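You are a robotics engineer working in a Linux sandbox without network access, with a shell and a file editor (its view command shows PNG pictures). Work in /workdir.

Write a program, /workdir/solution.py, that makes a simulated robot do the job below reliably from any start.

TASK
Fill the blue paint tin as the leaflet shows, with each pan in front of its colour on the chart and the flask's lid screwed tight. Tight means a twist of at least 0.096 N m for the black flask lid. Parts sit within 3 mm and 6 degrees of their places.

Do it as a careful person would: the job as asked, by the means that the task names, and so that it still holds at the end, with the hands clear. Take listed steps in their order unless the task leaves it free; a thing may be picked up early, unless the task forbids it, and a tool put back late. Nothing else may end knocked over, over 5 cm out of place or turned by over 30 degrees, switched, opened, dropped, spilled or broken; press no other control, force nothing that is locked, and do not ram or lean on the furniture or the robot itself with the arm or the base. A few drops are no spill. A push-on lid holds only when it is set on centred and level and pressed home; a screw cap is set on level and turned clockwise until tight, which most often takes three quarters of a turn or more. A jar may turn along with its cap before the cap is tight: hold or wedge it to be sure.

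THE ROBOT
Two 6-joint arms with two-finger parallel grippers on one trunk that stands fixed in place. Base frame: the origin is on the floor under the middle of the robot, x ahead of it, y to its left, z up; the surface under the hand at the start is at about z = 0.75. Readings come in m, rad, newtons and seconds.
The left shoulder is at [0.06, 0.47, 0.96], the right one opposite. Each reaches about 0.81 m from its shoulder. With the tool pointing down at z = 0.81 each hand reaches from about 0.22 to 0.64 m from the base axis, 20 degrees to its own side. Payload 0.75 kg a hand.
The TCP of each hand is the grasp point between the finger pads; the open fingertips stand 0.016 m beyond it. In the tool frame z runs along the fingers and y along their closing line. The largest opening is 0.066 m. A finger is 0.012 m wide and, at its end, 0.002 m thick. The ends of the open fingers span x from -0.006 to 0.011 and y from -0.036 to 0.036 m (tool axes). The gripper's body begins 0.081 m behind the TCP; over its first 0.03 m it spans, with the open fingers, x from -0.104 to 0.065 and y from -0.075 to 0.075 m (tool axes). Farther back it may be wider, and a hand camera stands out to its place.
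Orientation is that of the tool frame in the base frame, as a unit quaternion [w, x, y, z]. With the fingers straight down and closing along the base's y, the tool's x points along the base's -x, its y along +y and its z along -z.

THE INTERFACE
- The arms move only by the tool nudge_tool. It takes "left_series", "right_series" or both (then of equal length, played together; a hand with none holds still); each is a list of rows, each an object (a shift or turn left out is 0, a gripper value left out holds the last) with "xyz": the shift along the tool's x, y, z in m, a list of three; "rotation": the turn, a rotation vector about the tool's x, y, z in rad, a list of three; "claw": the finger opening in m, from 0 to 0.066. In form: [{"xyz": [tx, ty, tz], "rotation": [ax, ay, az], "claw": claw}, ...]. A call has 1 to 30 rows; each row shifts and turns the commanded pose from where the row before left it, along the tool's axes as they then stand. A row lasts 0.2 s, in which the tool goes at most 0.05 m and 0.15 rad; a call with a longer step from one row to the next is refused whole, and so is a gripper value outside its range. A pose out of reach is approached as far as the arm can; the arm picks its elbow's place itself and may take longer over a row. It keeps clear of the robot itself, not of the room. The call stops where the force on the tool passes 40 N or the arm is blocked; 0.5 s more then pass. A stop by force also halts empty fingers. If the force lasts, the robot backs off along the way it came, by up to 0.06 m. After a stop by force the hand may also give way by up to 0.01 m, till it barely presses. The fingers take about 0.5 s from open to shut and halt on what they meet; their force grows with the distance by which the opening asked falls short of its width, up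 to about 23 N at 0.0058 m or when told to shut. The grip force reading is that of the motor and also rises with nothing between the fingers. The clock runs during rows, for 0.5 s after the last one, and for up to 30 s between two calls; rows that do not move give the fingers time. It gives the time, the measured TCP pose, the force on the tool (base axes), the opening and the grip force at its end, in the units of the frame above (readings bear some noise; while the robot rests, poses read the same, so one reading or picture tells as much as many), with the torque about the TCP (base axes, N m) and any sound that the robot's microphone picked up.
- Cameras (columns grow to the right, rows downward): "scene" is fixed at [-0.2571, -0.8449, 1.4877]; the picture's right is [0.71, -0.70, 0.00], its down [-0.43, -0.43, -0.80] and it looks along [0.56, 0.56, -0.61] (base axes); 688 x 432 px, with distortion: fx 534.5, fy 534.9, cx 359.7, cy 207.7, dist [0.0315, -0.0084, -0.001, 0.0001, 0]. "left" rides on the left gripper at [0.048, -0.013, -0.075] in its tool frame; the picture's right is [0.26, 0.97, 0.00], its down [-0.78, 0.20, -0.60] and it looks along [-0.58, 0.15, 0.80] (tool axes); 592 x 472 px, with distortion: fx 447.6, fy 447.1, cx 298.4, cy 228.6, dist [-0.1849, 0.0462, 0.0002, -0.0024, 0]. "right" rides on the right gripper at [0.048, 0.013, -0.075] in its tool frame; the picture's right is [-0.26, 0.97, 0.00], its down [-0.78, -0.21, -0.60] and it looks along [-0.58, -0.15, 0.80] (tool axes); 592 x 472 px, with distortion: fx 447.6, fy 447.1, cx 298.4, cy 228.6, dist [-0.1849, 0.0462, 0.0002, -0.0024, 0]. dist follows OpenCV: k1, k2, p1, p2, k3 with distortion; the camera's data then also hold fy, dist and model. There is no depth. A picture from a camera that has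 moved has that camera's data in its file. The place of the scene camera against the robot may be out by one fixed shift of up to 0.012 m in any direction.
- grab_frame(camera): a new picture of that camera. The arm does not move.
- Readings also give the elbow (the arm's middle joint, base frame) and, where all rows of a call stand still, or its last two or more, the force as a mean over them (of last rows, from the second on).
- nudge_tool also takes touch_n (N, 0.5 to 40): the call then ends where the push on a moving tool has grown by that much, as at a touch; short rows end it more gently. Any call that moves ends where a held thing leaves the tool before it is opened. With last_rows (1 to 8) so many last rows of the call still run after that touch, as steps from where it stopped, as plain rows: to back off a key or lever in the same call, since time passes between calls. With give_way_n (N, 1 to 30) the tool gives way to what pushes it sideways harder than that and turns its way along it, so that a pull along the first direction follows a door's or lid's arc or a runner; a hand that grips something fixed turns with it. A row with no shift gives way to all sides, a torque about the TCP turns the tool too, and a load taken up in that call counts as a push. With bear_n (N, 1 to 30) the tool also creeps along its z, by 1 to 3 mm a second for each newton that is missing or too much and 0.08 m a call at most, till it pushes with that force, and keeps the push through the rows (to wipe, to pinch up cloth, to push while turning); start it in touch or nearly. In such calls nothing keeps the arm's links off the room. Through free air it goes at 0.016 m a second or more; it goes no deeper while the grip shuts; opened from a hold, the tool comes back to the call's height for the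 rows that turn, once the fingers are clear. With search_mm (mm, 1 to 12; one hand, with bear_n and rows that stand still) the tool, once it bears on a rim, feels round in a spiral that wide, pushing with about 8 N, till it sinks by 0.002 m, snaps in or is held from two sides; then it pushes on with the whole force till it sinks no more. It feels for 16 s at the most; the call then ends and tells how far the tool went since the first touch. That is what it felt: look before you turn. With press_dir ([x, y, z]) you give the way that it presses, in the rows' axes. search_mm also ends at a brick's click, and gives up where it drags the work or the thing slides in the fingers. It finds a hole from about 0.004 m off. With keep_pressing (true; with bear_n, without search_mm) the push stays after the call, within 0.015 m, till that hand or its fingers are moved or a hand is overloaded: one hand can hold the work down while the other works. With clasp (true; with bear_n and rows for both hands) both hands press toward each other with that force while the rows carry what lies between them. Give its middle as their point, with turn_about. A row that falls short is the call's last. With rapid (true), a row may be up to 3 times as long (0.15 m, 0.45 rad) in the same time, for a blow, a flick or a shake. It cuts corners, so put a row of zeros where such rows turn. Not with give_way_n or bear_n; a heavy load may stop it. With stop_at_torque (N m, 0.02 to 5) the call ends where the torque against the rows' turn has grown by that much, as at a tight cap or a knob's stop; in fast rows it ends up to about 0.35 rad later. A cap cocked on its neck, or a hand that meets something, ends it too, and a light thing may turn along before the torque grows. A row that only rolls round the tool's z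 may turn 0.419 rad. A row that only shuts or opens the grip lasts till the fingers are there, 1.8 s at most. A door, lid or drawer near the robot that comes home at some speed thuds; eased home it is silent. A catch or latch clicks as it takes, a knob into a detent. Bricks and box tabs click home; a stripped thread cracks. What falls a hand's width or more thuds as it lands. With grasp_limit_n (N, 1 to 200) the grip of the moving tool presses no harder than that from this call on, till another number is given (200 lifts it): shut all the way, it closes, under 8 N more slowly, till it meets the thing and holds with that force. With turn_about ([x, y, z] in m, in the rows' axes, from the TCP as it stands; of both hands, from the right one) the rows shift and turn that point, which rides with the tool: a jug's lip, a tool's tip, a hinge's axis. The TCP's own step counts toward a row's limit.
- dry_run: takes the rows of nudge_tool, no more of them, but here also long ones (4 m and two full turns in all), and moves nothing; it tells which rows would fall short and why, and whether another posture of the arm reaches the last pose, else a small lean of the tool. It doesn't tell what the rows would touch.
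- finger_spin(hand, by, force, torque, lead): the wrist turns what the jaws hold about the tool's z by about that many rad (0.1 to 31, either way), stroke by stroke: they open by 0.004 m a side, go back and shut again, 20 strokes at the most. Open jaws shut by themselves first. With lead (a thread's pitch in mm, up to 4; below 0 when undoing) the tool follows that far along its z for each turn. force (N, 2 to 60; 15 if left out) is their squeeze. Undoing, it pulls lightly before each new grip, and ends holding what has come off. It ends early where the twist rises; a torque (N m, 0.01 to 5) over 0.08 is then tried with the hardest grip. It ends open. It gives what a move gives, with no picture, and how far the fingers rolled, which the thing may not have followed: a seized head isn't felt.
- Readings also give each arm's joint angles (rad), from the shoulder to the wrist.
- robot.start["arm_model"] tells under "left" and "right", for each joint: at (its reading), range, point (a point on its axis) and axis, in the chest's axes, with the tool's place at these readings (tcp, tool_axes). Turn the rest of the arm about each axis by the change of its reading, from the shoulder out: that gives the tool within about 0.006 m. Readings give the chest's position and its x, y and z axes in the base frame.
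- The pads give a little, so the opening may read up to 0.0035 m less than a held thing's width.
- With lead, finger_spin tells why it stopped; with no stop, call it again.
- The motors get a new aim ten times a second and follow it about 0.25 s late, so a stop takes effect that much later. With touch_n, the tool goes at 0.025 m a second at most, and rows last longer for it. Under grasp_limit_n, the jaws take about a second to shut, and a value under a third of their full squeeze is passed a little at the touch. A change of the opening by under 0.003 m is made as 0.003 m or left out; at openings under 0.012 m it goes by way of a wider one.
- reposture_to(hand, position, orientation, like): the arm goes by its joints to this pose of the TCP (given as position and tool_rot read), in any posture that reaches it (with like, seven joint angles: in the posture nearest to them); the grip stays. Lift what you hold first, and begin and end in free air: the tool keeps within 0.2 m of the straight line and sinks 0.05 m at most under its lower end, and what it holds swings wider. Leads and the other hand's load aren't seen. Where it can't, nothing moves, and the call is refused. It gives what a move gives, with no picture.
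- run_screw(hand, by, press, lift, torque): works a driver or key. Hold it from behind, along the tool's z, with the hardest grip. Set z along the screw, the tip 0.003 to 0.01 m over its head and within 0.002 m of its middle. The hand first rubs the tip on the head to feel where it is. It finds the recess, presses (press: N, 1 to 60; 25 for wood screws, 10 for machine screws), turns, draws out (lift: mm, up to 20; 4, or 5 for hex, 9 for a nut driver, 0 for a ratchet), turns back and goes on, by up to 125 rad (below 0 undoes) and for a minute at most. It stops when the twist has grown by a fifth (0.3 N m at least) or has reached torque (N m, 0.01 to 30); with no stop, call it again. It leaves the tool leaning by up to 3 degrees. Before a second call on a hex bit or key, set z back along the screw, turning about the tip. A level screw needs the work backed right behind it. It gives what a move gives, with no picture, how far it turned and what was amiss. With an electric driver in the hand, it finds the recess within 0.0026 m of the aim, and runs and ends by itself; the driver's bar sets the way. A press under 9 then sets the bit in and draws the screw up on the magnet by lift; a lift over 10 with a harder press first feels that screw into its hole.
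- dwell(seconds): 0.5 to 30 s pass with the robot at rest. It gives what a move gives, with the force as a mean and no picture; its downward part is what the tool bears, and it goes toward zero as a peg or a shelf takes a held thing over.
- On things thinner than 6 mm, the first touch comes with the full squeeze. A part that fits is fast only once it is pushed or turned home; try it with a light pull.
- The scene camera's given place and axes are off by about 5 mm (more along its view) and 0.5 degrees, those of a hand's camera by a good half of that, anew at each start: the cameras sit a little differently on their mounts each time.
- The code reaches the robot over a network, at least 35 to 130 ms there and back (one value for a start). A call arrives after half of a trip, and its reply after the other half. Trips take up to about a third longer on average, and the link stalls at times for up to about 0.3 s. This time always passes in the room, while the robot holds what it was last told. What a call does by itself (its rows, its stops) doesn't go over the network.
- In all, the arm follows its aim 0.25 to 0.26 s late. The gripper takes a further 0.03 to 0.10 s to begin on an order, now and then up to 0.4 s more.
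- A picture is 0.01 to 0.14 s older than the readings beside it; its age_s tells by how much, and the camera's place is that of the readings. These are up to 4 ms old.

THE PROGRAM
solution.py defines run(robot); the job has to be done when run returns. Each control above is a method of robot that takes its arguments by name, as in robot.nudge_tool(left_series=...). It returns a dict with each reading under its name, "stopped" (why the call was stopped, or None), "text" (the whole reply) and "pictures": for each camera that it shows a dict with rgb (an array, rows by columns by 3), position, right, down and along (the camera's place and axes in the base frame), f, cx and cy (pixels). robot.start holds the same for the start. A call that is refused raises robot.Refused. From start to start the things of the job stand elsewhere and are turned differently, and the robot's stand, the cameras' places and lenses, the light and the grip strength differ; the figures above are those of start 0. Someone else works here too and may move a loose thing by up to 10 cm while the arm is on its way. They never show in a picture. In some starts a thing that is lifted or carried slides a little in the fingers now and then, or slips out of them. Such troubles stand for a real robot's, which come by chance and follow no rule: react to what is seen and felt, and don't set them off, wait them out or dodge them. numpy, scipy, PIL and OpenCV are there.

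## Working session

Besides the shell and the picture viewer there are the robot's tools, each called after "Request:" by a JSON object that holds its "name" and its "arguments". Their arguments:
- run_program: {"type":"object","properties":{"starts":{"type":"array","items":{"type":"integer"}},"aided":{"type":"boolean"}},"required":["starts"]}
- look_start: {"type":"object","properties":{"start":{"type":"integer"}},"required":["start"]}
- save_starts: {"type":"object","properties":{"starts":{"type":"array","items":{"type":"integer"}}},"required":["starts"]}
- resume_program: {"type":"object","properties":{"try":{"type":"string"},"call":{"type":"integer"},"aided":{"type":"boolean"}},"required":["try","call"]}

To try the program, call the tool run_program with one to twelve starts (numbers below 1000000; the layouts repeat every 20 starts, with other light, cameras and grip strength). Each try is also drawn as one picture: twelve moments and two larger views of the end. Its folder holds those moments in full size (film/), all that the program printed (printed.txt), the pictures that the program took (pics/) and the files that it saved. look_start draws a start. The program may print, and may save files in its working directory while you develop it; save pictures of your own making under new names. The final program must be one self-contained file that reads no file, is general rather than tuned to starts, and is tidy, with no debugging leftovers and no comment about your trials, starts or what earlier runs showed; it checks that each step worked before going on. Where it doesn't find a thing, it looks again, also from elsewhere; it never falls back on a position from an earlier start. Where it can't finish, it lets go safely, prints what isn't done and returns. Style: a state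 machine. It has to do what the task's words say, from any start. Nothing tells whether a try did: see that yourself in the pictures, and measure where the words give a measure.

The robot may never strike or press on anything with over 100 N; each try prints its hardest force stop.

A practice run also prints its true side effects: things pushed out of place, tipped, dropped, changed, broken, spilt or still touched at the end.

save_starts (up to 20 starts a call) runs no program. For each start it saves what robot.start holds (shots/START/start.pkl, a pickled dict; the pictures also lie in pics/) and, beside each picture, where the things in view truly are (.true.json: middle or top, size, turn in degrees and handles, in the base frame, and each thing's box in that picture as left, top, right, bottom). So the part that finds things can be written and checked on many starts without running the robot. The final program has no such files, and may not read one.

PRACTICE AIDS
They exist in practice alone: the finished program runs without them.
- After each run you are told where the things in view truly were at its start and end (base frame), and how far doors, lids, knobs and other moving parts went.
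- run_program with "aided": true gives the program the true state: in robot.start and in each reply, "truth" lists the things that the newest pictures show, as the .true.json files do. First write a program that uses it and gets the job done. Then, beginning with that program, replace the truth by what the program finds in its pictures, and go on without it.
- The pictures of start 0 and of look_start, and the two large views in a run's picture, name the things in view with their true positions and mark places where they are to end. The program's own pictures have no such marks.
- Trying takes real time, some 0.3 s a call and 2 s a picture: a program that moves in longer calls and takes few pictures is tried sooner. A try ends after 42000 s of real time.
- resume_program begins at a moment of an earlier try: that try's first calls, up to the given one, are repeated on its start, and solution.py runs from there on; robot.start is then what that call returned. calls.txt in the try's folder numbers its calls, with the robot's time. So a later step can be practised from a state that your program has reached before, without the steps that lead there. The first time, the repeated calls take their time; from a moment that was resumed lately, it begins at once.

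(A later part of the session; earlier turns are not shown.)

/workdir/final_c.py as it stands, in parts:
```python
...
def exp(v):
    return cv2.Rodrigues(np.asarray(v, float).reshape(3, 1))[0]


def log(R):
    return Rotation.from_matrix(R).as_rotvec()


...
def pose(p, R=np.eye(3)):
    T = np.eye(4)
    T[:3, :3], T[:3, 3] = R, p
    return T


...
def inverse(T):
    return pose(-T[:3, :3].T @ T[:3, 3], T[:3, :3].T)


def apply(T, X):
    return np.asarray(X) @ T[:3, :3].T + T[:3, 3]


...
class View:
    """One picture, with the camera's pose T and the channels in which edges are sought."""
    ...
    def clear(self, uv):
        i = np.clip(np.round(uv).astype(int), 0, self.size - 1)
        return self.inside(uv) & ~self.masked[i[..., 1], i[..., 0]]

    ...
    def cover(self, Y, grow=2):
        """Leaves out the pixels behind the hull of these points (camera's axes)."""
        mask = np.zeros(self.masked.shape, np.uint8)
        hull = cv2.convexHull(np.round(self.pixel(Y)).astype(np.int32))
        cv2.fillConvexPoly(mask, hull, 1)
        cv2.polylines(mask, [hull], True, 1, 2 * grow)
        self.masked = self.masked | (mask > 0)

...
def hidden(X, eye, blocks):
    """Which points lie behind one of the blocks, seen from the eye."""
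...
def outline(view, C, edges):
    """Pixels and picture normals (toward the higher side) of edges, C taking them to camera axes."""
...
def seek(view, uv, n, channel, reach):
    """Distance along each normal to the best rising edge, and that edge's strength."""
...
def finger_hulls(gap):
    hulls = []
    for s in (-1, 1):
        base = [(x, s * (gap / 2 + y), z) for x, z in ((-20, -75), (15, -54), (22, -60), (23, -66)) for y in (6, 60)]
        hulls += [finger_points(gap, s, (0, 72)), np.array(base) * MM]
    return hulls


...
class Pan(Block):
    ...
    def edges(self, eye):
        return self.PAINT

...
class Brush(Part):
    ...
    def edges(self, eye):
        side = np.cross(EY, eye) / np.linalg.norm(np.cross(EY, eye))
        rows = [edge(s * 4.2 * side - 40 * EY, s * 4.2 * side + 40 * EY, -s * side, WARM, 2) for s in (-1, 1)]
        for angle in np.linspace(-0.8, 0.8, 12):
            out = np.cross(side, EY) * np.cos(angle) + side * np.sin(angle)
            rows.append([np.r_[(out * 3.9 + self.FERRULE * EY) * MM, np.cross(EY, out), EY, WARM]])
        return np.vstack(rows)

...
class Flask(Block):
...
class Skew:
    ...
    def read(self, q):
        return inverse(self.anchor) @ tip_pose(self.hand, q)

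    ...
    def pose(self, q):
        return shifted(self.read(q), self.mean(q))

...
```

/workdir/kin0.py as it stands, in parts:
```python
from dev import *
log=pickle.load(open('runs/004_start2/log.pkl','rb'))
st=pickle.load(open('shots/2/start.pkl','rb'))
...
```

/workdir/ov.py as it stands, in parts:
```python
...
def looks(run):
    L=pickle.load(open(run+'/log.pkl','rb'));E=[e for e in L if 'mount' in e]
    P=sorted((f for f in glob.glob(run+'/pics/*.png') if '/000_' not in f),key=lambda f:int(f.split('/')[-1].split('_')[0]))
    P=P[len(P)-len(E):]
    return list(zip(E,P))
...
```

Request:
{"name": "run_program", "arguments": {"starts": [81,82,250,263,224,225,254,283,203,171,133,293]}}

```text
start 81: the program ran to its end; ended at 674 s after 370 calls; force stops 0; side effects: none; picture: runs/054_start81/film.png
truly, at the start (base frame, m): yellow paint pan middle [0.233, -0.275, 0.762], turned -85.0 degrees; orange paint pan middle [0.293, 0.115, 0.762], turned -97.0 degrees; red paint pan middle [0.293, -0.215, 0.762], turned -87.0 degrees; purple paint pan middle [0.233, 0.175, 0.762], turned -90.0 degrees; blue paint pan middle [0.233, -0.215, 0.762], turned -94.0 degrees; teal paint pan middle [0.312, 0.188, 0.762], turned -56.0 degrees; green paint pan middle [0.233, 0.115, 0.762], turned -92.0 degrees; brown paint pan middle [0.293, -0.275, 0.762], turned -84.0 degrees; red travel brush middle [0.367, 0.158, 0.77], turned -34.0 degrees; square water flask middle [0.367, -0.225, 0.774], turned -90.0 degrees; black flask lid middle [0.385, -0.292, 0.763], turned -76.0 degrees; paint tin lid middle [0.356, -0.05, 0.762], turned to 180.0 degrees (shut 0.0, open 180.0); paint parts board middle [0.305, -0.05, 0.761], turned -90.0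 degrees; blue paint tin middle [0.252, -0.05, 0.769], turned -90.0 degrees; paint rag middle [0.533, 0.022, 0.759], its own corners [[0.612, 0.078, 0.754], [0.626, -0.006, 0.753], [0.474, -0.073, 0.753], [0.449, 0.091, 0.754]], 80% lying open; eraser middle [0.5, -0.325, 0.756], turned -65.0 degrees
truly, at the end (base frame, m): yellow paint pan middle [0.267, 0.052, 0.779], turned -90.0 degrees; orange paint pan middle [0.268, 0.029, 0.779], turned -89.0 degrees; red paint pan middle [0.267, 0.007, 0.779], turned -90.0 degrees; purple paint pan middle [0.268, -0.016, 0.779], turned 90.0 degrees; blue paint pan middle [0.268, -0.039, 0.779], turned 90.0 degrees; teal paint pan middle [0.268, -0.061, 0.779], turned -90.0 degrees; green paint pan middle [0.268, -0.084, 0.779], turned 90.0 degrees; brown paint pan middle [0.268, -0.107, 0.779], turned -89.0 degrees; red travel brush middle [0.228, -0.019, 0.78], turned -178.0 degrees; square water flask middle [0.254, -0.141, 0.778], turned -91.0 degrees; black flask lid middle [0.254, -0.141, 0.794], turned -107.0 degrees; paint tin leaflet middle [0.324, -0.606, 0.883], turned -98.0 degrees; eraser middle [0.5, -0.325, 0.756], turned -65.0 degrees
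truly, parts that move: paint tin lid turns from 0 (shut) to 180 (open) degrees: 180 at the start, 180 to 180 on the way, 180 at the end

start 82: the program ran to its end; ended at 604 s after 298 calls; force stops 0; side effects: none; picture: runs/054_start82/film.png
truly, at the start (base frame, m): yellow paint pan middle [0.383, -0.175, 0.762], turned -85.0 degrees; orange paint pan middle [0.443, 0.215, 0.762], turned -97.0 degrees; red paint pan middle [0.443, -0.115, 0.762], turned -87.0 degrees; purple paint pan middle [0.383, 0.275, 0.762], turned -90.0 degrees; blue paint pan middle [0.383, -0.115, 0.762], turned -94.0 degrees; teal paint pan middle [0.443, 0.275, 0.762], turned -82.0 degrees; green paint pan middle [0.368, 0.197, 0.762], turned 58.0 degrees; brown paint pan middle [0.443, -0.175, 0.762], turned -84.0 degrees; red travel brush middle [0.517, 0.258, 0.77], turned -32.0 degrees; square water flask middle [0.517, -0.125, 0.774], turned -90.0 degrees; black flask lid middle [0.517, -0.195, 0.763], turned -90.0 degrees; blue paint tin middle [0.402, 0.05, 0.769], turned -90.0 degrees; paint parts board middle [0.455, 0.05, 0.761], turned -90.0 degrees; paint tin lid middle [0.506, 0.05, 0.762], turned to 180.0 degrees (shut 0.0, open 180.0); eraser middle [0.65, -0.225, 0.756], turned -65.0 degrees; paint rag middle [0.683, 0.122, 0.759], its own corners [[0.762, 0.178, 0.754], [0.776, 0.094, 0.753], [0.624, 0.027, 0.753], [0.599, 0.191, 0.754]], 80% lying open
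truly, at the end (base frame, m): yellow paint pan middle [0.414, 0.15, 0.779], turned -90.0 degrees; orange paint pan middle [0.414, 0.128, 0.779], turned 90.0 degrees; red paint pan middle [0.414, 0.105, 0.779], turned -89.0 degrees; purple paint pan middle [0.414, 0.082, 0.779], turned -89.0 degrees; blue paint pan middle [0.415, 0.06, 0.779], turned -90.0 degrees; teal paint pan middle [0.415, 0.037, 0.779], turned -89.0 degrees; green paint pan middle [0.415, 0.015, 0.779], turned -89.0 degrees; brown paint pan middle [0.415, -0.008, 0.779], turned -90.0 degrees; red travel brush middle [0.374, 0.08, 0.78], turned -177.0 degrees; square water flask middle [0.517, -0.125, 0.774], turned -90.0 degrees; black flask lid middle [0.517, -0.195, 0.763], turned -90.0 degrees; paint tin leaflet middle [0.473, -0.512, 0.883], turned -93.0 degrees
truly, parts that move: paint tin lid turns from 0 (shut) to 180 (open) degrees: 180 at the start, 180 to 180 on the way, 180 at the end
The flask was not found.
Not done: the flask.
Not done: the flask lid.

start 250: the program ran to its end; ended at 589 s after 329 calls; force stops 0; side effects: none; picture: runs/054_start250/film.png
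truly, at the start (base frame, m): yellow paint pan middle [0.333, -0.225, 0.762], turned -85.0 degrees; orange paint pan middle [0.393, 0.165, 0.762], turned -97.0 degrees; red paint pan middle [0.393, -0.165, 0.762], turned -87.0 degrees; purple paint pan middle [0.317, 0.242, 0.762], turned 149.0 degrees; blue paint pan middle [0.319, -0.154, 0.762], turned -167.0 degrees; teal paint pan middle [0.393, 0.225, 0.762], turned -82.0 degrees; green paint pan middle [0.333, 0.165, 0.762], turned -92.0 degrees; brown paint pan middle [0.38, -0.221, 0.762], turned -68.0 degrees; red travel brush middle [0.467, 0.208, 0.77], turned -31.0 degrees; square water flask middle [0.453, -0.177, 0.774], turned 28.0 degrees; black flask lid middle [0.467, -0.245, 0.763], turned -90.0 degrees; blue paint tin middle [0.352, 0.0, 0.769], turned -90.0 degrees; paint parts board middle [0.405, 0.0, 0.761], turned -90.0 degrees; paint tin lid middle [0.456, 0.0, 0.762], turned to 180.0 degrees (shut 0.0, open 180.0); paint rag middle [0.633, 0.072, 0.759], its own corners [[0.712, 0.128, 0.754], [0.726, 0.044, 0.753], [0.574, -0.023, 0.753], [0.549, 0.141, 0.754]], 80% lying open; watercolour block middle [0.64, -0.115, 0.754], turned -90.0 degrees
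truly, at the end (base frame, m): yellow paint pan middle [0.367, 0.101, 0.779], turned 90.0 degrees; orange paint pan middle [0.367, 0.078, 0.779], turned 90.0 degrees; red paint pan middle [0.367, 0.056, 0.779], turned -90.0 degrees; purple paint pan middle [0.367, 0.033, 0.779], turned 90.0 degrees; blue paint pan middle [0.367, 0.01, 0.779], turned -90.0 degrees; teal paint pan middle [0.367, -0.012, 0.779], turned -90.0 degrees; green paint pan middle [0.367, -0.035, 0.779], turned -90.0 degrees; brown paint pan middle [0.367, -0.057, 0.779], turned -90.0 degrees; red travel brush middle [0.327, 0.031, 0.78], turned -179.0 degrees; square water flask middle [0.351, -0.092, 0.778], turned 179.0 degrees; black flask lid middle [0.351, -0.092, 0.794], turned -121.0 degrees; paint tin leaflet middle [0.466, -0.564, 0.883], turned -92.0 degrees
truly, parts that move: paint tin lid turns from 0 (shut) to 180 (open) degrees: 180 at the start, 180 to 180 on the way, 180 at the end

start 263: the program ran to its end; ended at 682 s after 362 calls; force stops 0; side effects: none; picture: runs/054_start263/film.png
truly, at the start (base frame, m): yellow paint pan middle [0.246, -0.222, 0.762], turned 172.0 degrees; orange paint pan middle [0.293, 0.165, 0.762], turned -97.0 degrees; red paint pan middle [0.293, -0.165, 0.762], turned -87.0 degrees; purple paint pan middle [0.233, 0.225, 0.762], turned -90.0 degrees; blue paint pan middle [0.233, -0.165, 0.762], turned -94.0 degrees; teal paint pan middle [0.293, 0.225, 0.762], turned -82.0 degrees; green paint pan middle [0.233, 0.165, 0.762], turned -92.0 degrees; brown paint pan middle [0.293, -0.225, 0.762], turned -84.0 degrees; red travel brush middle [0.367, 0.208, 0.77], turned -33.0 degrees; square water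 flask middle [0.367, -0.175, 0.774], turned -90.0 degrees; black flask lid middle [0.377, -0.247, 0.763], turned -177.0 degrees; paint tin lid middle [0.356, 0.0, 0.762], turned to 180.0 degrees (shut 0.0, open 180.0); paint parts board middle [0.305, 0.0, 0.761], turned -90.0 degrees; blue paint tin middle [0.252, 0.0, 0.769], turned -90.0 degrees; eraser middle [0.5, -0.275, 0.756], turned -65.0 degrees; paint rag middle [0.533, 0.072, 0.759], its own corners [[0.612, 0.128, 0.754], [0.626, 0.044, 0.753], [0.474, -0.023, 0.753], [0.449, 0.141, 0.754]], 80% lying open
truly, at the end (base frame, m): yellow paint pan middle [0.266, 0.1, 0.779], turned -89.0 degrees; orange paint pan middle [0.266, 0.078, 0.779], turned -89.0 degrees; red paint pan middle [0.266, 0.055, 0.779], turned -89.0 degrees; purple paint pan middle [0.266, 0.032, 0.779], turned 91.0 degrees; blue paint pan middle [0.266, 0.009, 0.779], turned -89.0 degrees; teal paint pan middle [0.267, -0.013, 0.779], turned -89.0 degrees; green paint pan middle [0.267, -0.036, 0.779], turned -89.0 degrees; brown paint pan middle [0.267, -0.058, 0.779], turned -90.0 degrees; red travel brush middle [0.226, 0.03, 0.78], turned -178.0 degrees; square water flask middle [0.252, -0.093, 0.778], turned 0.0 degrees; black flask lid middle [0.252, -0.093, 0.794], turned 153.0 degrees; paint tin leaflet middle [0.332, -0.578, 0.883], turned -97.0 degrees; eraser middle [0.5, -0.275, 0.756], turned -65.0 degrees
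truly, parts that move: paint tin lid turns from 0 (shut) to 180 (open) degrees: 180 at the start, 180 to 180 on the way, 180 at the end
Trouble: the green pan is not where it was
Trouble: the brown pan is not where it was

start 224: the program ran to its end; ended at 708 s after 381 calls; force stops 0; side effects: none; picture: runs/054_start224/film.png
truly, at the start (base frame, m): yellow paint pan middle [0.418, -0.126, 0.762], turned -2.0 degrees; orange paint pan middle [0.493, 0.265, 0.762], turned -97.0 degrees; red paint pan middle [0.493, -0.065, 0.762], turned -87.0 degrees; purple paint pan middle [0.416, 0.34, 0.762], turned 86.0 degrees; blue paint pan middle [0.433, -0.065, 0.762], turned -94.0 degrees; teal paint pan middle [0.48, 0.337, 0.762], turned -147.0 degrees; green paint pan middle [0.433, 0.265, 0.762], turned -92.0 degrees; brown paint pan middle [0.493, -0.125, 0.762], turned -84.0 degrees; red travel brush middle [0.567, 0.308, 0.77], turned -31.0 degrees; square water flask middle [0.567, -0.075, 0.774], turned -90.0 degrees; black flask lid middle [0.553, -0.156, 0.763], turned 125.0 degrees; blue paint tin middle [0.452, 0.1, 0.769], turned -90.0 degrees; paint parts board middle [0.505, 0.1, 0.761], turned -90.0 degrees; paint tin lid middle [0.556, 0.1, 0.762], turned to 180.0 degrees (shut 0.0, open 180.0); paint tin leaflet middle [0.55, -0.456, 0.883], turned -95.0 degrees; eraser middle [0.7, -0.175, 0.756], turned -65.0 degrees
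truly, at the end (base frame, m): yellow paint pan middle [0.465, 0.201, 0.779], turned 90.0 degrees; orange paint pan middle [0.465, 0.178, 0.779], turned 89.0 degrees; red paint pan middle [0.465, 0.156, 0.779], turned -90.0 degrees; purple paint pan middle [0.465, 0.134, 0.779], turned 90.0 degrees; blue paint pan middle [0.465, 0.111, 0.779], turned -90.0 degrees; teal paint pan middle [0.465, 0.088, 0.779], turned -90.0 degrees; green paint pan middle [0.465, 0.066, 0.779], turned 90.0 degrees; brown paint pan middle [0.464, 0.043, 0.779], turned -90.0 degrees; red travel brush middle [0.425, 0.132, 0.78], turned -179.0 degrees; square water flask middle [0.449, 0.008, 0.778], turned -1.0 degrees; black flask lid middle [0.449, 0.008, 0.794], turned -161.0 degrees; paint tin leaflet middle [0.55, -0.456, 0.883], turned -95.0 degrees
truly, parts that move: paint tin lid turns from 0 (shut) to 180 (open) degrees: 180 at the start, 180 to 180 on the way, 180 at the end

start 225: the program ran to its end; ended at 827 s after 468 calls; force stops 0; side effects: none; picture: runs/054_start225/film.png
truly, at the start (base frame, m): yellow paint pan middle [0.414, -0.124, 0.762], turned 0.0 degrees; orange paint pan middle [0.493, 0.265, 0.762], turned -97.0 degrees; red paint pan middle [0.493, -0.065, 0.762], turned -87.0 degrees; purple paint pan middle [0.433, 0.325, 0.762], turned -90.0 degrees; blue paint pan middle [0.433, -0.065, 0.762], turned -94.0 degrees; teal paint pan middle [0.493, 0.325, 0.762], turned -82.0 degrees; green paint pan middle [0.42, 0.279, 0.762], turned -136.0 degrees; brown paint pan middle [0.493, -0.125, 0.762], turned -84.0 degrees; red travel brush middle [0.567, 0.308, 0.77], turned -31.0 degrees; square water flask middle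 [0.554, -0.063, 0.774], turned 89.0 degrees; black flask lid middle [0.567, -0.145, 0.763], turned -90.0 degrees; paint tin leaflet middle [0.526, -0.477, 0.883], turned -95.0 degrees; blue paint tin middle [0.452, 0.1, 0.769], turned -90.0 degrees; water jar middle [0.705, -0.93, 0.8], turned -90.0 degrees; paint parts board middle [0.505, 0.1, 0.761], turned -90.0 degrees; paint tin lid middle [0.556, 0.1, 0.762], turned to 180.0 degrees (shut 0.0, open 180.0)
truly, at the end (base frame, m): yellow paint pan middle [0.464, 0.204, 0.779], turned -92.0 degrees; orange paint pan middle [0.464, 0.182, 0.779], turned 89.0 degrees; red paint pan middle [0.463, 0.16, 0.779], turned -91.0 degrees; purple paint pan middle [0.463, 0.137, 0.779], turned -91.0 degrees; blue paint pan middle [0.462, 0.114, 0.779], turned -91.0 degrees; teal paint pan middle [0.462, 0.092, 0.779], turned -91.0 degrees; green paint pan middle [0.461, 0.069, 0.779], turned 89.0 degrees; brown paint pan middle [0.461, 0.046, 0.779], turned -91.0 degrees; red travel brush middle [0.423, 0.135, 0.78], turned 180.0 degrees; square water flask middle [0.445, 0.012, 0.778], turned 178.0 degrees; black flask lid middle [0.445, 0.012, 0.794], turned -9.0 degrees; paint tin leaflet middle [0.526, -0.477, 0.883], turned -95.0 degrees
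truly, parts that move: paint tin lid turns from 0 (shut) to 180 (open) degrees: 180 at the start, 180 to 180 on the way, 180 at the end
Trouble: the yellow pan is not where it was
Trouble: the flask has caught on the bay
Trouble: the flask has caught on the bay
Trouble: the flask has caught on the bay
Trouble: the tin was not seen where it had been
Trouble: the tin was not seen where it had been
Trouble: the tin was not seen where it had been

start 254: the program ran to its end; ended at 665 s after 372 calls; force stops 0; side effects: none; picture: runs/054_start254/film.png
truly, at the start (base frame, m): yellow paint pan middle [0.233, -0.125, 0.762], turned -85.0 degrees; orange paint pan middle [0.293, 0.265, 0.762], turned -97.0 degrees; red paint pan middle [0.281, -0.076, 0.762], turned -49.0 degrees; purple paint pan middle [0.233, 0.325, 0.762], turned -90.0 degrees; blue paint pan middle [0.233, -0.065, 0.762], turned -94.0 degrees; teal paint pan middle [0.293, 0.325, 0.762], turned -82.0 degrees; green paint pan middle [0.233, 0.265, 0.762], turned -92.0 degrees; brown paint pan middle [0.297, -0.132, 0.762], turned 166.0 degrees; red travel brush middle [0.367, 0.308, 0.77], turned -32.0 degrees; square water flask middle [0.367, -0.075, 0.774], turned -90.0 degrees; black flask lid middle [0.367, -0.127, 0.763], turned -21.0 degrees; eraser middle [0.5, -0.175, 0.756], turned -65.0 degrees; blue paint tin middle [0.252, 0.1, 0.769], turned -90.0 degrees; paint parts board middle [0.305, 0.1, 0.761], turned -90.0 degrees; paint tin lid middle [0.356, 0.1, 0.762], turned to 180.0 degrees (shut 0.0, open 180.0); watercolour block middle [0.54, -0.015, 0.754], turned -90.0 degrees
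truly, at the end (base frame, m): yellow paint pan middle [0.266, 0.202, 0.779], turned -90.0 degrees; orange paint pan middle [0.266, 0.179, 0.779], turned 90.0 degrees; red paint pan middle [0.266, 0.156, 0.779], turned -89.0 degrees; purple paint pan middle [0.266, 0.134, 0.779], turned 90.0 degrees; blue paint pan middle [0.266, 0.112, 0.779], turned -90.0 degrees; teal paint pan middle [0.267, 0.089, 0.779], turned -90.0 degrees; green paint pan middle [0.267, 0.066, 0.779], turned 90.0 degrees; brown paint pan middle [0.267, 0.043, 0.779], turned 90.0 degrees; red travel brush middle [0.226, 0.131, 0.78], turned -178.0 degrees; square water flask middle [0.252, 0.009, 0.778], turned -1.0 degrees; black flask lid middle [0.252, 0.009, 0.794], turned -51.0 degrees; paint tin leaflet middle [0.379, -0.472, 0.883], turned -90.0 degrees
truly, parts that move: paint tin lid turns from 0 (shut) to 180 (open) degrees: 180 at the start, 180 to 180 on the way, 180 at the end

start 283: the program ran to its end; ended at 597 s after 325 calls; force stops 0; side effects: none; picture: runs/054_start283/film.png
truly, at the start (base frame, m): yellow paint pan middle [0.246, -0.222, 0.762], turned 172.0 degrees; orange paint pan middle [0.293, 0.165, 0.762], turned -97.0 degrees; red paint pan middle [0.293, -0.165, 0.762], turned -87.0 degrees; purple paint pan middle [0.233, 0.225, 0.762], turned -90.0 degrees; blue paint pan middle [0.233, -0.165, 0.762], turned -94.0 degrees; teal paint pan middle [0.293, 0.225, 0.762], turned -82.0 degrees; green paint pan middle [0.233, 0.165, 0.762], turned -92.0 degrees; brown paint pan middle [0.293, -0.225, 0.762], turned -84.0 degrees; red travel brush middle [0.367, 0.208, 0.77], turned -33.0 degrees; square water flask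 middle [0.367, -0.175, 0.774], turned -90.0 degrees; black flask lid middle [0.377, -0.247, 0.763], turned -177.0 degrees; paint tin lid middle [0.356, 0.0, 0.762], turned to 180.0 degrees (shut 0.0, open 180.0); blue paint tin middle [0.252, 0.0, 0.769], turned -90.0 degrees; paint parts board middle [0.305, 0.0, 0.761], turned -90.0 degrees; paint rag middle [0.533, 0.072, 0.759], its own corners [[0.612, 0.128, 0.754], [0.626, 0.044, 0.753], [0.474, -0.023, 0.753], [0.449, 0.141, 0.754]], 80% lying open; watercolour block middle [0.54, -0.115, 0.754], turned -90.0 degrees
truly, at the end (base frame, m): yellow paint pan middle [0.266, 0.101, 0.779], turned -90.0 degrees; orange paint pan middle [0.266, 0.079, 0.779], turned -90.0 degrees; red paint pan middle [0.266, 0.056, 0.779], turned -90.0 degrees; purple paint pan middle [0.266, 0.034, 0.779], turned 91.0 degrees; blue paint pan middle [0.267, 0.011, 0.779], turned -89.0 degrees; teal paint pan middle [0.267, -0.012, 0.779], turned -90.0 degrees; green paint pan middle [0.267, -0.035, 0.779], turned -90.0 degrees; brown paint pan middle [0.267, -0.057, 0.779], turned -89.0 degrees; red travel brush middle [0.227, 0.03, 0.78], turned -178.0 degrees; square water flask middle [0.252, -0.092, 0.778], turned 0.0 degrees; black flask lid middle [0.252, -0.092, 0.794], turned 154.0 degrees; paint tin leaflet middle [0.332, -0.578, 0.883], turned -97.0 degrees; eraser middle [0.5, -0.275, 0.756], turned -65.0 degrees
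truly, parts that move: paint tin lid turns from 0 (shut) to 180 (open) degrees: 180 at the start, 180 to 180 on the way, 180 at the end

start 203: the program ran to its end; ended at 587 s after 326 calls; force stops 0; side effects: none; picture: runs/054_start203/film.png
truly, at the start (base frame, m): yellow paint pan middle [0.246, -0.222, 0.762], turned 172.0 degrees; orange paint pan middle [0.293, 0.165, 0.762], turned -97.0 degrees; red paint pan middle [0.293, -0.165, 0.762], turned -87.0 degrees; purple paint pan middle [0.233, 0.225, 0.762], turned -90.0 degrees; blue paint pan middle [0.233, -0.165, 0.762], turned -94.0 degrees; teal paint pan middle [0.293, 0.225, 0.762], turned -82.0 degrees; green paint pan middle [0.233, 0.165, 0.762], turned -92.0 degrees; brown paint pan middle [0.293, -0.225, 0.762], turned -84.0 degrees; red travel brush middle [0.367, 0.208, 0.77], turned -33.0 degrees; square water flask middle [0.367, -0.175, 0.774], turned -90.0 degrees; black flask lid middle [0.377, -0.247, 0.763], turned -177.0 degrees; eraser middle [0.5, -0.275, 0.756], turned -65.0 degrees; blue paint tin middle [0.252, 0.0, 0.769], turned -90.0 degrees; paint tin lid middle [0.356, 0.0, 0.762], turned to 180.0 degrees (shut 0.0, open 180.0); paint parts board middle [0.305, 0.0, 0.761], turned -90.0 degrees; watercolour block middle [0.54, -0.115, 0.754], turned -90.0 degrees
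truly, at the end (base frame, m): yellow paint pan middle [0.267, 0.101, 0.779], turned -90.0 degrees; orange paint pan middle [0.266, 0.078, 0.779], turned -90.0 degrees; red paint pan middle [0.266, 0.056, 0.779], turned -90.0 degrees; purple paint pan middle [0.267, 0.034, 0.779], turned 90.0 degrees; blue paint pan middle [0.267, 0.011, 0.779], turned -90.0 degrees; teal paint pan middle [0.267, -0.012, 0.779], turned -90.0 degrees; green paint pan middle [0.267, -0.034, 0.779], turned -90.0 degrees; brown paint pan middle [0.267, -0.057, 0.779], turned -90.0 degrees; red travel brush middle [0.227, 0.03, 0.78], turned -178.0 degrees; square water flask middle [0.252, -0.092, 0.778], turned -1.0 degrees; black flask lid middle [0.252, -0.092, 0.794], turned 148.0 degrees; paint tin leaflet middle [0.332, -0.578, 0.883], turned -97.0 degrees; eraser middle [0.5, -0.275, 0.756], turned -65.0 degrees
truly, parts that move: paint tin lid turns from 0 (shut) to 180 (open) degrees: 180 at the start, 180 to 180 on the way, 180 at the end
Trouble: the right hand is held back

start 171: the program ran to its end; ended at 677 s after 368 calls; force stops 0; side effects: none; picture: runs/054_start171/film.png
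truly, at the start (base frame, m): yellow paint pan middle [0.233, -0.075, 0.762], turned -85.0 degrees; orange paint pan middle [0.293, 0.315, 0.762], turned -97.0 degrees; red paint pan middle [0.293, -0.015, 0.762], turned -87.0 degrees; purple paint pan middle [0.233, 0.375, 0.762], turned -90.0 degrees; blue paint pan middle [0.233, -0.015, 0.762], turned -94.0 degrees; teal paint pan middle [0.293, 0.375, 0.762], turned -82.0 degrees; green paint pan middle [0.233, 0.315, 0.762], turned -92.0 degrees; brown paint pan middle [0.275, -0.061, 0.762], turned 164.0 degrees; red travel brush middle [0.367, 0.358, 0.77], turned -32.0 degrees; square water flask middle [0.367, -0.025, 0.774], turned -90.0 degrees; black flask lid middle [0.364, -0.082, 0.763], turned -104.0 degrees; paint tin lid middle [0.356, 0.15, 0.762], turned to 180.0 degrees (shut 0.0, open 180.0); paint parts board middle [0.305, 0.15, 0.761], turned -90.0 degrees; blue paint tin middle [0.252, 0.15, 0.769], turned -90.0 degrees; eraser middle [0.5, -0.125, 0.756], turned -65.0 degrees; watercolour block middle [0.54, 0.035, 0.754], turned -90.0 degrees
truly, at the end (base frame, m): yellow paint pan middle [0.266, 0.251, 0.779], turned -90.0 degrees; orange paint pan middle [0.266, 0.228, 0.779], turned 90.0 degrees; red paint pan middle [0.266, 0.206, 0.779], turned -90.0 degrees; purple paint pan middle [0.266, 0.184, 0.779], turned -90.0 degrees; blue paint pan middle [0.266, 0.161, 0.779], turned 90.0 degrees; teal paint pan middle [0.266, 0.138, 0.779], turned -90.0 degrees; green paint pan middle [0.266, 0.115, 0.779], turned -90.0 degrees; brown paint pan middle [0.266, 0.093, 0.779], turned 90.0 degrees; red travel brush middle [0.226, 0.18, 0.78], turned -179.0 degrees; square water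 flask middle [0.251, 0.058, 0.778], turned -91.0 degrees; black flask lid middle [0.251, 0.058, 0.794], turned -135.0 degrees; paint tin leaflet middle [0.344, -0.419, 0.883], turned -82.0 degrees; blue paint tin middle [0.251, 0.151, 0.769], turned -90.0 degrees; paint tin lid middle [0.355, 0.151, 0.762], turned to 180.0 degrees (shut 0.0, open 180.0); paint parts board middle [0.305, 0.15, 0.761], turned -90.0 degrees; creature sketch middle [0.584, -0.473, 0.835], its own corners [[0.501, -0.354, 0.797], [0.501, -0.592, 0.796], [0.667, -0.592, 0.874], [0.667, -0.354, 0.874]], 93% lying open
truly, parts that move: paint tin lid turns from 0 (shut) to 180 (open) degrees: 180 at the start, 180 to 180 on the way, 180 at the end

start 133: the program ran to its end; ended at 595 s after 326 calls; force stops 0; side effects: none; picture: runs/054_start133/film.png
truly, at the start (base frame, m): yellow paint pan middle [0.283, -0.175, 0.762], turned -85.0 degrees; orange paint pan middle [0.343, 0.215, 0.762], turned -97.0 degrees; red paint pan middle [0.343, -0.115, 0.762], turned -87.0 degrees; purple paint pan middle [0.283, 0.275, 0.762], turned -90.0 degrees; blue paint pan middle [0.283, -0.115, 0.762], turned -94.0 degrees; teal paint pan middle [0.361, 0.293, 0.762], turned -126.0 degrees; green paint pan middle [0.283, 0.215, 0.762], turned -92.0 degrees; brown paint pan middle [0.343, -0.175, 0.762], turned -84.0 degrees; red travel brush middle [0.417, 0.258, 0.77], turned -33.0 degrees; square water flask middle [0.417, -0.125, 0.774], turned -90.0 degrees; black flask lid middle [0.417, -0.195, 0.763], turned -90.0 degrees; blue paint tin middle [0.302, 0.05, 0.769], turned -90.0 degrees; paint parts board middle [0.355, 0.05, 0.761], turned -90.0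 degrees; paint tin lid middle [0.406, 0.05, 0.762], turned to 180.0 degrees (shut 0.0, open 180.0); paint rag middle [0.583, 0.122, 0.759], its own corners [[0.662, 0.178, 0.754], [0.676, 0.094, 0.753], [0.524, 0.027, 0.753], [0.499, 0.191, 0.754]], 80% lying open; watercolour block middle [0.59, -0.065, 0.754], turned -90.0 degrees
truly, at the end (base frame, m): yellow paint pan middle [0.315, 0.149, 0.779], turned 90.0 degrees; orange paint pan middle [0.315, 0.127, 0.779], turned 90.0 degrees; red paint pan middle [0.315, 0.105, 0.779], turned -89.0 degrees; purple paint pan middle [0.316, 0.082, 0.779], turned -89.0 degrees; blue paint pan middle [0.316, 0.059, 0.779], turned -90.0 degrees; teal paint pan middle [0.316, 0.037, 0.779], turned -90.0 degrees; green paint pan middle [0.316, 0.014, 0.779], turned -90.0 degrees; brown paint pan middle [0.317, -0.008, 0.779], turned -89.0 degrees; red travel brush middle [0.276, 0.08, 0.78], turned -178.0 degrees; square water flask middle [0.302, -0.043, 0.778], turned -90.0 degrees; black flask lid middle [0.302, -0.043, 0.794], turned -121.0 degrees; paint tin leaflet middle [0.409, -0.529, 0.883], turned -86.0 degrees
truly, parts that move: paint tin lid turns from 0 (shut) to 180 (open) degrees: 180 at the start, 180 to 180 on the way, 180 at the end
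Trouble: the brush does not sit in its place

start 293: the program ran to its end; ended at 580 s after 329 calls; force stops 0; side effects: none; picture: runs/054_start293/film.png
truly, at the start (base frame, m): yellow paint pan middle [0.283, -0.175, 0.762], turned -85.0 degrees; orange paint pan middle [0.343, 0.215, 0.762], turned -97.0 degrees; red paint pan middle [0.343, -0.115, 0.762], turned -87.0 degrees; purple paint pan middle [0.283, 0.275, 0.762], turned -90.0 degrees; blue paint pan middle [0.283, -0.115, 0.762], turned -94.0 degrees; teal paint pan middle [0.361, 0.293, 0.762], turned -126.0 degrees; green paint pan middle [0.283, 0.215, 0.762], turned -92.0 degrees; brown paint pan middle [0.343, -0.175, 0.762], turned -84.0 degrees; red travel brush middle [0.417, 0.258, 0.77], turned -33.0 degrees; square water flask middle [0.417, -0.125, 0.774], turned -90.0 degrees; black flask lid middle [0.417, -0.195, 0.763], turned -90.0 degrees; blue paint tin middle [0.302, 0.05, 0.769], turned -90.0 degrees; paint parts board middle [0.355, 0.05, 0.761], turned -90.0 degrees; paint tin lid middle [0.406, 0.05, 0.762], turned to 180.0 degrees (shut 0.0, open 180.0); eraser middle [0.55, -0.225, 0.756], turned -65.0 degrees; paint rag middle [0.583, 0.122, 0.759], its own corners [[0.662, 0.178, 0.754], [0.676, 0.094, 0.753], [0.524, 0.027, 0.753], [0.499, 0.191, 0.754]], 80% lying open
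truly, at the end (base frame, m): yellow paint pan middle [0.316, 0.149, 0.779], turned 90.0 degrees; orange paint pan middle [0.316, 0.126, 0.779], turned 90.0 degrees; red paint pan middle [0.316, 0.104, 0.779], turned -90.0 degrees; purple paint pan middle [0.316, 0.081, 0.779], turned -89.0 degrees; blue paint pan middle [0.317, 0.059, 0.779], turned -91.0 degrees; teal paint pan middle [0.317, 0.036, 0.779], turned -89.0 degrees; green paint pan middle [0.317, 0.013, 0.779], turned -90.0 degrees; brown paint pan middle [0.317, -0.009, 0.779], turned -90.0 degrees; red travel brush middle [0.277, 0.077, 0.78], turned -179.0 degrees; square water flask middle [0.302, -0.044, 0.778], turned -91.0 degrees; black flask lid middle [0.302, -0.044, 0.794], turned -121.0 degrees; paint tin leaflet middle [0.409, -0.529, 0.883], turned -86.0 degrees
truly, parts that move: paint tin lid turns from 0 (shut) to 180 (open) degrees: 180 at the start, 180 to 180 on the way, 180 at the end
```

```bash
cd /workdir && cp final_c.py solution.py; awk '/^PLAN flask right|^PLAN flask left/{f=1} f' runs/054_start225/trace.txt | head -130 | cut -c1-130
```

```text
PLAN flask right cost 8.7 tilt 25 final
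PICK flask
   look 75 right False [0. 0. 0. 0. 0. 0.] t 446.2
     fit flask 0.88 [ 103.4 -162.9    0.6   -0.     0.2  -91.2]
     seen [('flask lid', [117, -245, -1])]
     move 10 [-0.3  1.   1.2 -1.2 -0.1 -1.1] q3 0.70
   look 76 right False [0. 0. 0. 0. 0. 0.] t 448.4
     fit flask 0.87 [ 104.  -163.6    0.     0.5   -0.1  -92.8]
     move 10 [ 0.1  1.1  1.6  4.4 -1.3 -0.4] q3 0.70
     move 10 [-1.4 -1.7 -2.9 -9.3  6.9 -2.3] q3 0.70
     move 10 [ 0.4 -0.4  0.7 -5.1  2.  -5.1] q3 0.68
     gap 34.9 held [-0.  -0.4 -0.8  0.1 -0.   0. ]
CARRY flask
   look 77 right True [ 0.8 -0.3  0.3  0.1 -3.  -3.9] t 458.8
     fit flask 0.66 [  4.6 -92.2  45.2   4.   -4.1  -0.3]
     fit flask 0.66 [  4.6 -92.1  45.2   4.   -4.1  -0.3]
INSERT flask
     move 8 [-0.1  1.3  0.4  3.7 -3.1 -0.9] q3 1.11
   look 78 right True [-0.2 -0.3  0.  -0.8  0.4  0.4] t 460.9
     fit flask 0.71 [  1.4 -90.   22.4   4.   -4.    0.2]
     fit flask 0.71 [  1.4 -90.   22.4   4.   -4.    0.2]
     move 2 [-0.3  0.1  0.8 -0.1 -5.2  7.8] q3 1.11
     move 1.5 [  1.2   1.8   3.5   5.8  -1.6 -10.5] q3 1.11
   look 79 right True [ 0.6 -0.1  0.1 -0.2 -0.1 -1.1] t 466.7
     fit flask 0.64 [  0.2 -92.1  15.7   3.3  -3.5   0.2]
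     fit flask 0.64 [  0.2 -92.1  15.7   3.2  -3.5   0.2]
LOWER flask
     move 2 [ 1.2  0.2 11.6 12.5 -0.2 -0.5] q3 0.98
   look 80 right True [-0.7  0.3  0.1  0.1  1.8 -0.3] t 469.8
     fit flask 0.71 [  0.5 -91.8  16.1   0.8   0.1  -0. ]
     fit flask 0.72 [  0.5 -91.7  16.    0.9   0.1  -0. ]
Trouble: the flask has caught on the bay
RECOVER flask
     move 10 [ 0.2  0.1  0.3 -2.2 -0.5  1.6] q3 0.96
CARRY flask
   look 81 right True [-0.3 -0.  -0.1  0.1  0.1  0. ] t 473.4
     fit flask 0.66 [  2.  -91.6  44.5   4.   -3.9  -0.1]
     fit flask 0.65 [  2.  -91.7  44.5   4.   -3.9  -0.1]
INSERT flask
     move 8 [-0.5  1.4  0.   2.2 -0.1  3. ] q3 1.11
   look 82 right True [-0.1 -0.1  0.1 -0.1 -0.  -0.1] t 475.6
     fit flask 0.7 [  1.  -89.9  22.1   3.9  -3.9   0.4]
     fit flask 0.7 [  1.  -89.9  22.1   3.9  -3.9   0.4]
     move 2 [-0.8  1.4  0.6  1.  -2.6 11.2] q3 1.11
     move 1.5 [ 2.6  1.3  3.9  8.3 -1.8 -9. ] q3 1.10
   look 83 right True [-0.6  0.1 -0.  -0.   0.5 -1.7] t 481.7
     fit flask 0.7 [  0.3 -92.4  15.8   3.2  -3.4   0.4]
     fit flask 0.7 [  0.3 -92.4  15.8   3.1  -3.4   0.4]
LOWER flask
     move 2 [ 0.6  1.  11.7 11.  -1.3 -0.7] q3 0.97
   look 84 right True [-0.  -0.2  0.  -0.3  0.5  0. ] t 484.9
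     fit flask 0.73 [  0.6 -91.5  16.1   0.7  -0.1  -0. ]
     fit flask 0.73 [  0.6 -91.4  16.1   0.8  -0.1  -0. ]
Trouble: the flask has caught on the bay
RECOVER flask
     move 10 [-1.7  1.4 -1.8  1.3  4.5  8.7] q3 0.96
CARRY flask
   look 85 right True [ 0.1 -0.2  0.1 -0.  -0.5 -0.2] t 488.5
     fit flask 0.67 [  0.1 -90.5  44.2   4.   -4.1   0. ]
     fit flask 0.66 [  0.1 -90.6  44.2   4.   -4.1   0. ]
INSERT flask
     move 8 [-1.3  0.7  0.2 -2.8  0.2  2.9] q3 1.11
   look 86 right True [-0.1 -0.1 -0.  -0.  -0.1 -0.3] t 490.7
     fit flask 0.71 [  0.4 -90.6  22.2   3.7  -3.9   0.3]
     fit flask 0.7 [  0.4 -90.6  22.2   3.7  -3.9   0.3]
     move 2 [-0.2  1.6  1.2  1.9 -3.4 -0.7] q3 1.11
     move 1.5 [ 1.7  1.6  3.8  7.  -6.2 -4.7] q3 1.10
   look 87 right True [ 0.1 -0.  -0.1 -0.1  0.2 -0.5] t 496.6
     fit flask 0.7 [  0.3 -92.5  15.7   3.   -3.6   0. ]
     fit flask 0.7 [  0.3 -92.5  15.7   3.   -3.6   0. ]
LOWER flask
     move 2 [ 0.4  1.1 11.5  6.6  1.4 -3. ] q3 0.96
   look 88 right True [ 0.  -0.3 -0.  -0.2  0.5 -0.4] t 499.8
     fit flask 0.7 [  0.4 -91.7  15.9   0.4   0.1  -0.2]
     fit flask 0.7 [  0.4 -91.7  15.9   0.5   0.1  -0.2]
Trouble: the flask has caught on the bay
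RECOVER flask
     move 10 [ 1.   0.7  2.3  4.3 -6.4 -1.6] q3 0.96
CARRY flask
   look 89 right True [-0.4 -0.7  0.5  0.   1.   0.7] t 504.3
     fit flask 0.0 None
     fit flask 0.0 None
SET_DOWN flask
     move 10 [-1.1 -1.9 -2.4 -5.4  7.7  1.9] q3 1.44
   look 90 right True [-0.1  0.4  0.5  1.4 -0.3 -1.6] t 506.7
     fit flask 0.61 [ -39.2 -153.6    3.2   -0.3    0.4    0.1]
     fit flask 0.61 [ -39.2 -153.7    3.2   -0.4    0.4    0.1]
     move 3 [ 0.2 -1.2  0.4 -5.3  3.1 -3. ] q3 1.44
RELEASE flask
   look 91 right True [-0.2  0.   0.2 -0.4  1.7 -0.2] t 511.1
     fit flask 0.81 [ -37.7 -152.8   -0.2    0.2   -0.6    1.5]
PLAN flask left cost 3.5 tilt 20 final
PICK flask
   look 92 left False [0. 0. 0. 0. 0. 0.] t 525.5
     fit flask 0.98 [ -37.9 -154.    -0.8   -0.6   -0.5    0.9]
     seen []
     move 10 [ 0.8  0.   0.1  1.9 -0.9  0.3] q3 0.87
   look 93 left False [0. 0. 0. 0. 0. 0.] t 527.4
     fit flask 0.83 [ -37.9 -153.7   -0.4   -0.1   -0.3    1.2]
     move 10 [-0.8 -0.1 -0.8 -3.4  1.3 -3.5] q3 0.89
     gap 34.9 held [-0.   0.3  0.8  0.3  0.   0. ]
CARRY flask
   look 94 left True [ 0.1 -0.2  0.2 -0.3 -0.   0.3] t 533.2
     fit flask 0.82 [  1.  -92.9  37.7  -3.5  -3.8   0. ]
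     fit flask 0.82 [  1.  -92.9  37.7  -3.4  -3.8   0. ]
     move 10 [-0.1 -0.   1.6 -0.3 -2.1 -4.9] q3 1.18
INSERT flask
     move 8 [ 0.6 -0.8  1.6 -2.6 -5.5 -1.9] q3 1.19
     move 8 [-0.  -1.4  0.9 -6.3 -1.   1.9] q3 1.19
     move 8 [-0.6 -0.9  0.7 -1.2  5.5  0. ] q3 1.18
   look 95 left True [-0.  -0.1 -0.1  0.5  0.6  0.6] t 539.0
     fit flask 0.82 [  0.9 -95.8  22.5  -4.   -3.5  -0. ]
     fit flask 0.82 [  0.9 -95.8  22.5  -4.1  -3.5  -0. ]
     move 2 [-0.  -0.4  0.5  0.3 -0.5 -3.4] q3 1.19
     move 1.5 [-0.1 -1.3  2.8  0.3 -1.3 -5. ] q3 1.18
   look 96 left True [ 1.5 -0.2 -0.   0.   0.1  6.3] t 545.1
     fit flask 0.83 [ -0.2 -93.3  14.7  -3.   -3.1  -0.5]
     fit flask 0.84 [ -0.2 -93.4  14.7  -3.1  -3.1  -0.5]
LOWER flask
     move 2 [-0.1  0.2  0.2 -3.1  0.3  1.3] q3 1.07
   look 97 left False [0. 0. 0. 0. 0. 0.] t 548.2
   look 98 left True [-0.8 -0.3  0.3 -0.6 -0.1 -3.5] t 553.4
Trouble: the tin was not seen where it had been
RECOVER flask
CARRY flask
   look 99 left True [ 0.4 -0.4  0.2 -1.4  0.1  2.1] t 558.4
     fit flask 0.74 [ -1.1 -94.2  42.5  -3.3  -3.5  -0.3]
     fit flask 0.73 [ -1.1 -94.1  42.5  -3.2  -3.5  -0.4]
INSERT flask
     move 8 [ 1.3 -1.1  1.  -0.5 -2.8 -1. ] q3 1.19
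```

```bash
cd /workdir && grep -B22 -A12 "held back" runs/054_start203/trace.txt | cut -c1-130; echo ======; grep -B26 -A1 "does not sit" runs/054_start133/trace.txt | cut -c1-130
```

```text
     fit yellow pan 1.0 [  -6.2 -220.    -1.2    0.4   -0.3  -98.5]
     move 10 [ 0.7  0.3 -0.7 -4.1 -0.8  0.3] q3 2.28
     gap 28.799999999999997 held [-0.  -1.1  0.8 -0.1  0.  -0. ]
CARRY yellow pan
   look 8 right True [-2.2 -0.2 -0.6 -0.4  4.7 -2.3] t 56.2
     fit yellow pan 1.0 [11.4 98.6 41.8  7.7 -4.2  0.7]
     fit yellow pan 1.0 [11.4 98.7 41.7  7.9 -4.2  0.7]
     move 10 [0.7 0.7 1.  3.9 1.1 2. ] q3 0.96
INSERT yellow pan
     move 8 [ 2.   1.8  0.6  4.7 -4.3 -0.7] q3 0.97
     move 8 [ 0.6  0.7 -0.4 -2.  -2.3  0.4] q3 0.97
   look 9 right True [-0.  -0.2 -0.1 -0.1  0.5  0.2] t 60.8
     fit yellow pan 1.0 [ 17.1 101.6  27.    7.8  -4.9   0.4]
     fit yellow pan 1.0 [ 17.1 101.8  26.9   8.   -4.9   0.4]
     move 2 [ 0.4  0.1  1.7  1.  -2.3  0.5] q3 0.98
     move 2 [ 0.7  0.1  2.   0.8 -2.3  0.3] q3 0.98
     move 1.5 [ 1.4  1.5  4.2  4.4 -2.7 -0.9] q3 0.97
   look 10 right True [ 0.1  0.1 -0.1 -0.  -0.6 -0.7] t 68.2
     fit yellow pan 1.0 [15.  99.7 21.7  7.3 -4.1  0.4]
     fit yellow pan 1.0 [15.  99.7 21.7  7.4 -4.1  0.4]
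     move 8 [ -1.6  -1.2  -5.7 -11.5   4.7   3.4] q3 0.97
     move 8 [-1.4 -1.4 -5.2 -6.9  4.7 -2. ] q3 0.98
Trouble: the right hand is held back
RECOVER yellow pan
     move 10 [ 1.  -0.3 -0.2 -1.1 -4.6 -2.4] q3 0.96
CARRY yellow pan
   look 11 right True [0.  0.1 0.1 0.3 0.2 0.3] t 74.6
     fit yellow pan 1.0 [ 16.6 101.6  45.2   7.8  -4.9   0.1]
     fit yellow pan 1.0 [ 16.6 101.6  45.2   7.9  -4.9   0.1]
INSERT yellow pan
     move 8 [ 0.5  0.7  1.4  1.6 -2.2  0.5] q3 0.97
     move 8 [-0.8 -0.1  0.1 -1.4  4.  -0.3] q3 0.97
   look 12 right True [0.  0.1 0.1 0.1 0.1 0. ] t 77.9
     fit yellow pan 1.0 [ 15.7 101.2  27.5   7.8  -4.6   0.3]
     fit yellow pan 1.0 [ 15.7 101.3  27.4   8.   -4.6   0.3]
======
   look 55 left True [-0.4 -0.8 -0.5 -1.5  1.7  4.8] t 343.2
     fit brush 1.0 [117.8 208.9  16.3   0.4   0.   -0.3]
     fit brush 1.0 [117.9 208.   14.6   0.   -0.   -0.4]
     seen []
     move 10 [ 0.3 -1.2  0.1 -2.6 -0.6  1.3] q3 1.79
   look 56 left True [-0.1  0.   0.  -1.4 -0.2 -0.5] t 345.4
     fit brush 1.0 [117.9 208.6  15.7   0.8  -0.   -0.3]
     fit brush 1.0 [118.1 208.2  14.6   0.   -0.   -0.4]
     move 10 [-0.1 -0.8 -0.1 -3.2 -0.7  0.3] q3 1.80
     gap 7.8 held [-0.   0.4 -0.   0.2  0.   0. ]
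CARRY brush
   look 57 left True [ 0.1 -0.2 -0.3 -0.3  0.3  0.9] t 352.8
     fit brush 1.0 [-27.3  33.7  46.1   0.6   0.4   0.3]
     fit brush 1.0 [-27.4  33.6  46.3   0.9   0.4   0.4]
     move 10 [ 0.8 -1.   1.  -0.9 -3.3  1.8] q3 1.63
LAY_IN brush
     move 8 [ 0.4 -0.9  1.3 -4.1 -1.6 -0.4] q3 1.64
     move 8 [-0.3  0.4 -0.1 -1.7 -0.6 -0.5] q3 1.64
   look 58 left True [-0.1  0.1 -0.1  0.4 -0.   0.6] t 357.3
     fit brush 1.0 [-25.4  30.5  32.4  -0.   -0.    0. ]
     fit brush 1.0 [-25.5  30.3  32.7   0.4  -0.    0.1]
     move 2 [ 0.4 -1.9  1.2 -4.4 -2.  -2. ] q3 1.64
RELEASE brush
   look 59 left True [-0.2  0.2 -0.2  0.2  0.3  2.1] t 364.0
     fit brush 1.0 [-24.7  27.5  24.4   0.3  -0.    0. ]
     fit brush 1.0 [-24.7  27.7  24.5   0.   -0.   -0. ]
Trouble: the brush does not sit in its place
RECOVER brush
```

```bash
cd /workdir && cat > data.py <<'E'
import pickle, glob, json, re, cv2, numpy as np, types, sys
def load(srcdir='src'):
    m=types.ModuleType('m')
    exec(''.join(open(f'{srcdir}/{n}.py').read() for n in 'kin vis model arm find plan job'.split()),m.__dict__)
    return m
def looks(run):
    L=[e for e in pickle.load(open(run+'/log.pkl','rb')) if 'T' in e]
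    P=[f for f in sorted(glob.glob(run+'/pics/*.png')) if '/000_' not in f]
    assert len(L)==len(P),(run,len(L),len(P))
    state=None;k=-1
    for e,f in zip(L,P): e['f']=f;e['fits']=[];e['seen']=[]
    for l in open(run+'/trace.txt'):
        if l[0].isupper() and not l.startswith(('Trouble','The','Not')): state=l.split()[0]
        if l.startswith('   look'): k=int(l.split()[1])-1;L[k]['state']=state;L[k]['n']=k+1
        m=re.match(r'\s+fit (.*?) ([\d.]+) (None|\[.*\])',l)
        if m: L[k]['fits'].append((m[1],float(m[2]),None if m[3]=='None' else np.array(m[3][1:-1].split(),float)))
        if l.startswith('     seen'): L[k]['seen']=eval(l[10:])
    return L
def view(m,e,change=None):
    p=json.load(open(e['f'][:-3]+'json'));p['rgb']=cv2.imread(e['f'])[...,::-1]
    if change: p['rgb']=change(p['rgb'])
    v=m.View(p);v.T=e['T'];v.raw=p['rgb']
    for h in m.finger_hulls(e['gap']): v.cover(m.apply(m.inverse(e['mount']),h))
    return v
def T_of(m,x): return m.pose(x[:3]*1e-3,m.exp(np.radians(x[3:])))
def grid(tiles,n,out):
    while len(tiles)%n: tiles.append(np.zeros_like(tiles[0]))
    cv2.imwrite(out,np.vstack([np.hstack(tiles[i:i+n]) for i in range(0,len(tiles),n)]))
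def tile(m,v,part,T,label='',img=None,size=300):
    im=np.ascontiguousarray((v.raw if img is None else img)[...,::-1])
    E=part.edges(m.apply(m.inverse(T),v.T[:3,3]))
    E=E[~m.hidden(m.apply(T,E[:,:3]),v.T[:3,3],m.TIN_BLOCKS)]
    uv,n=m.outline(v,m.inverse(v.T)@T,E)
    off,st=m.seek(v,uv,n,E[:,9],3)
    c=(uv.max(0)+uv.min(0))/2;r=(uv.max(0)-uv.min(0)).max()*0.68;s=size/2/r
    M=np.array([[s,0,size/2-s*c[0]],[0,s,size/2-s*c[1]]])
    t=cv2.warpAffine(im,M,(size,size),flags=cv2.INTER_CUBIC)
    for p,o,g,cl in zip(uv,off,st,v.clear(uv)):
        if cl: cv2.circle(t,tuple(np.round(M@np.r_[p,1]).astype(int).tolist()),1,(0,255,0) if abs(o)<2 and g>0.018 else (0,0,255),-1)
    cv2.putText(t,label,(3,14),0,0.45,(0,255,255),1)
    return t
E
cat > t31.py <<'E'
from data import *
m=load();tiles=[]
F=m.Flask('flask',np.eye(4))
for run,ns in (('054_start225',(76,78,79,90,95,96)),('054_start250',None),('054_start133',None)):
    L=[e for e in looks('runs/'+run) if e['part']=='flask' and e['fits'] and (ns is None or e['n'] in ns)][-6:]
    for k in (0,1):
      for e in L:
        v=view(m,e);_,s,x=e['fits'][0]
        if x is None: tiles.append(np.zeros((300,300,3),np.uint8));continue
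        img=None if k==0 else np.repeat(((v.channels[m.COOL]+0.2)/0.7*255).astype(np.uint8)[...,None],3,2)
        tiles.append(tile(m,v,F,T_of(m,x),f"{run[9:]} {e['n']} {e['state']} {s}",img))
grid(tiles,6,'v/a.png')
E
python3 t31.py
```

```text
(no output)
```

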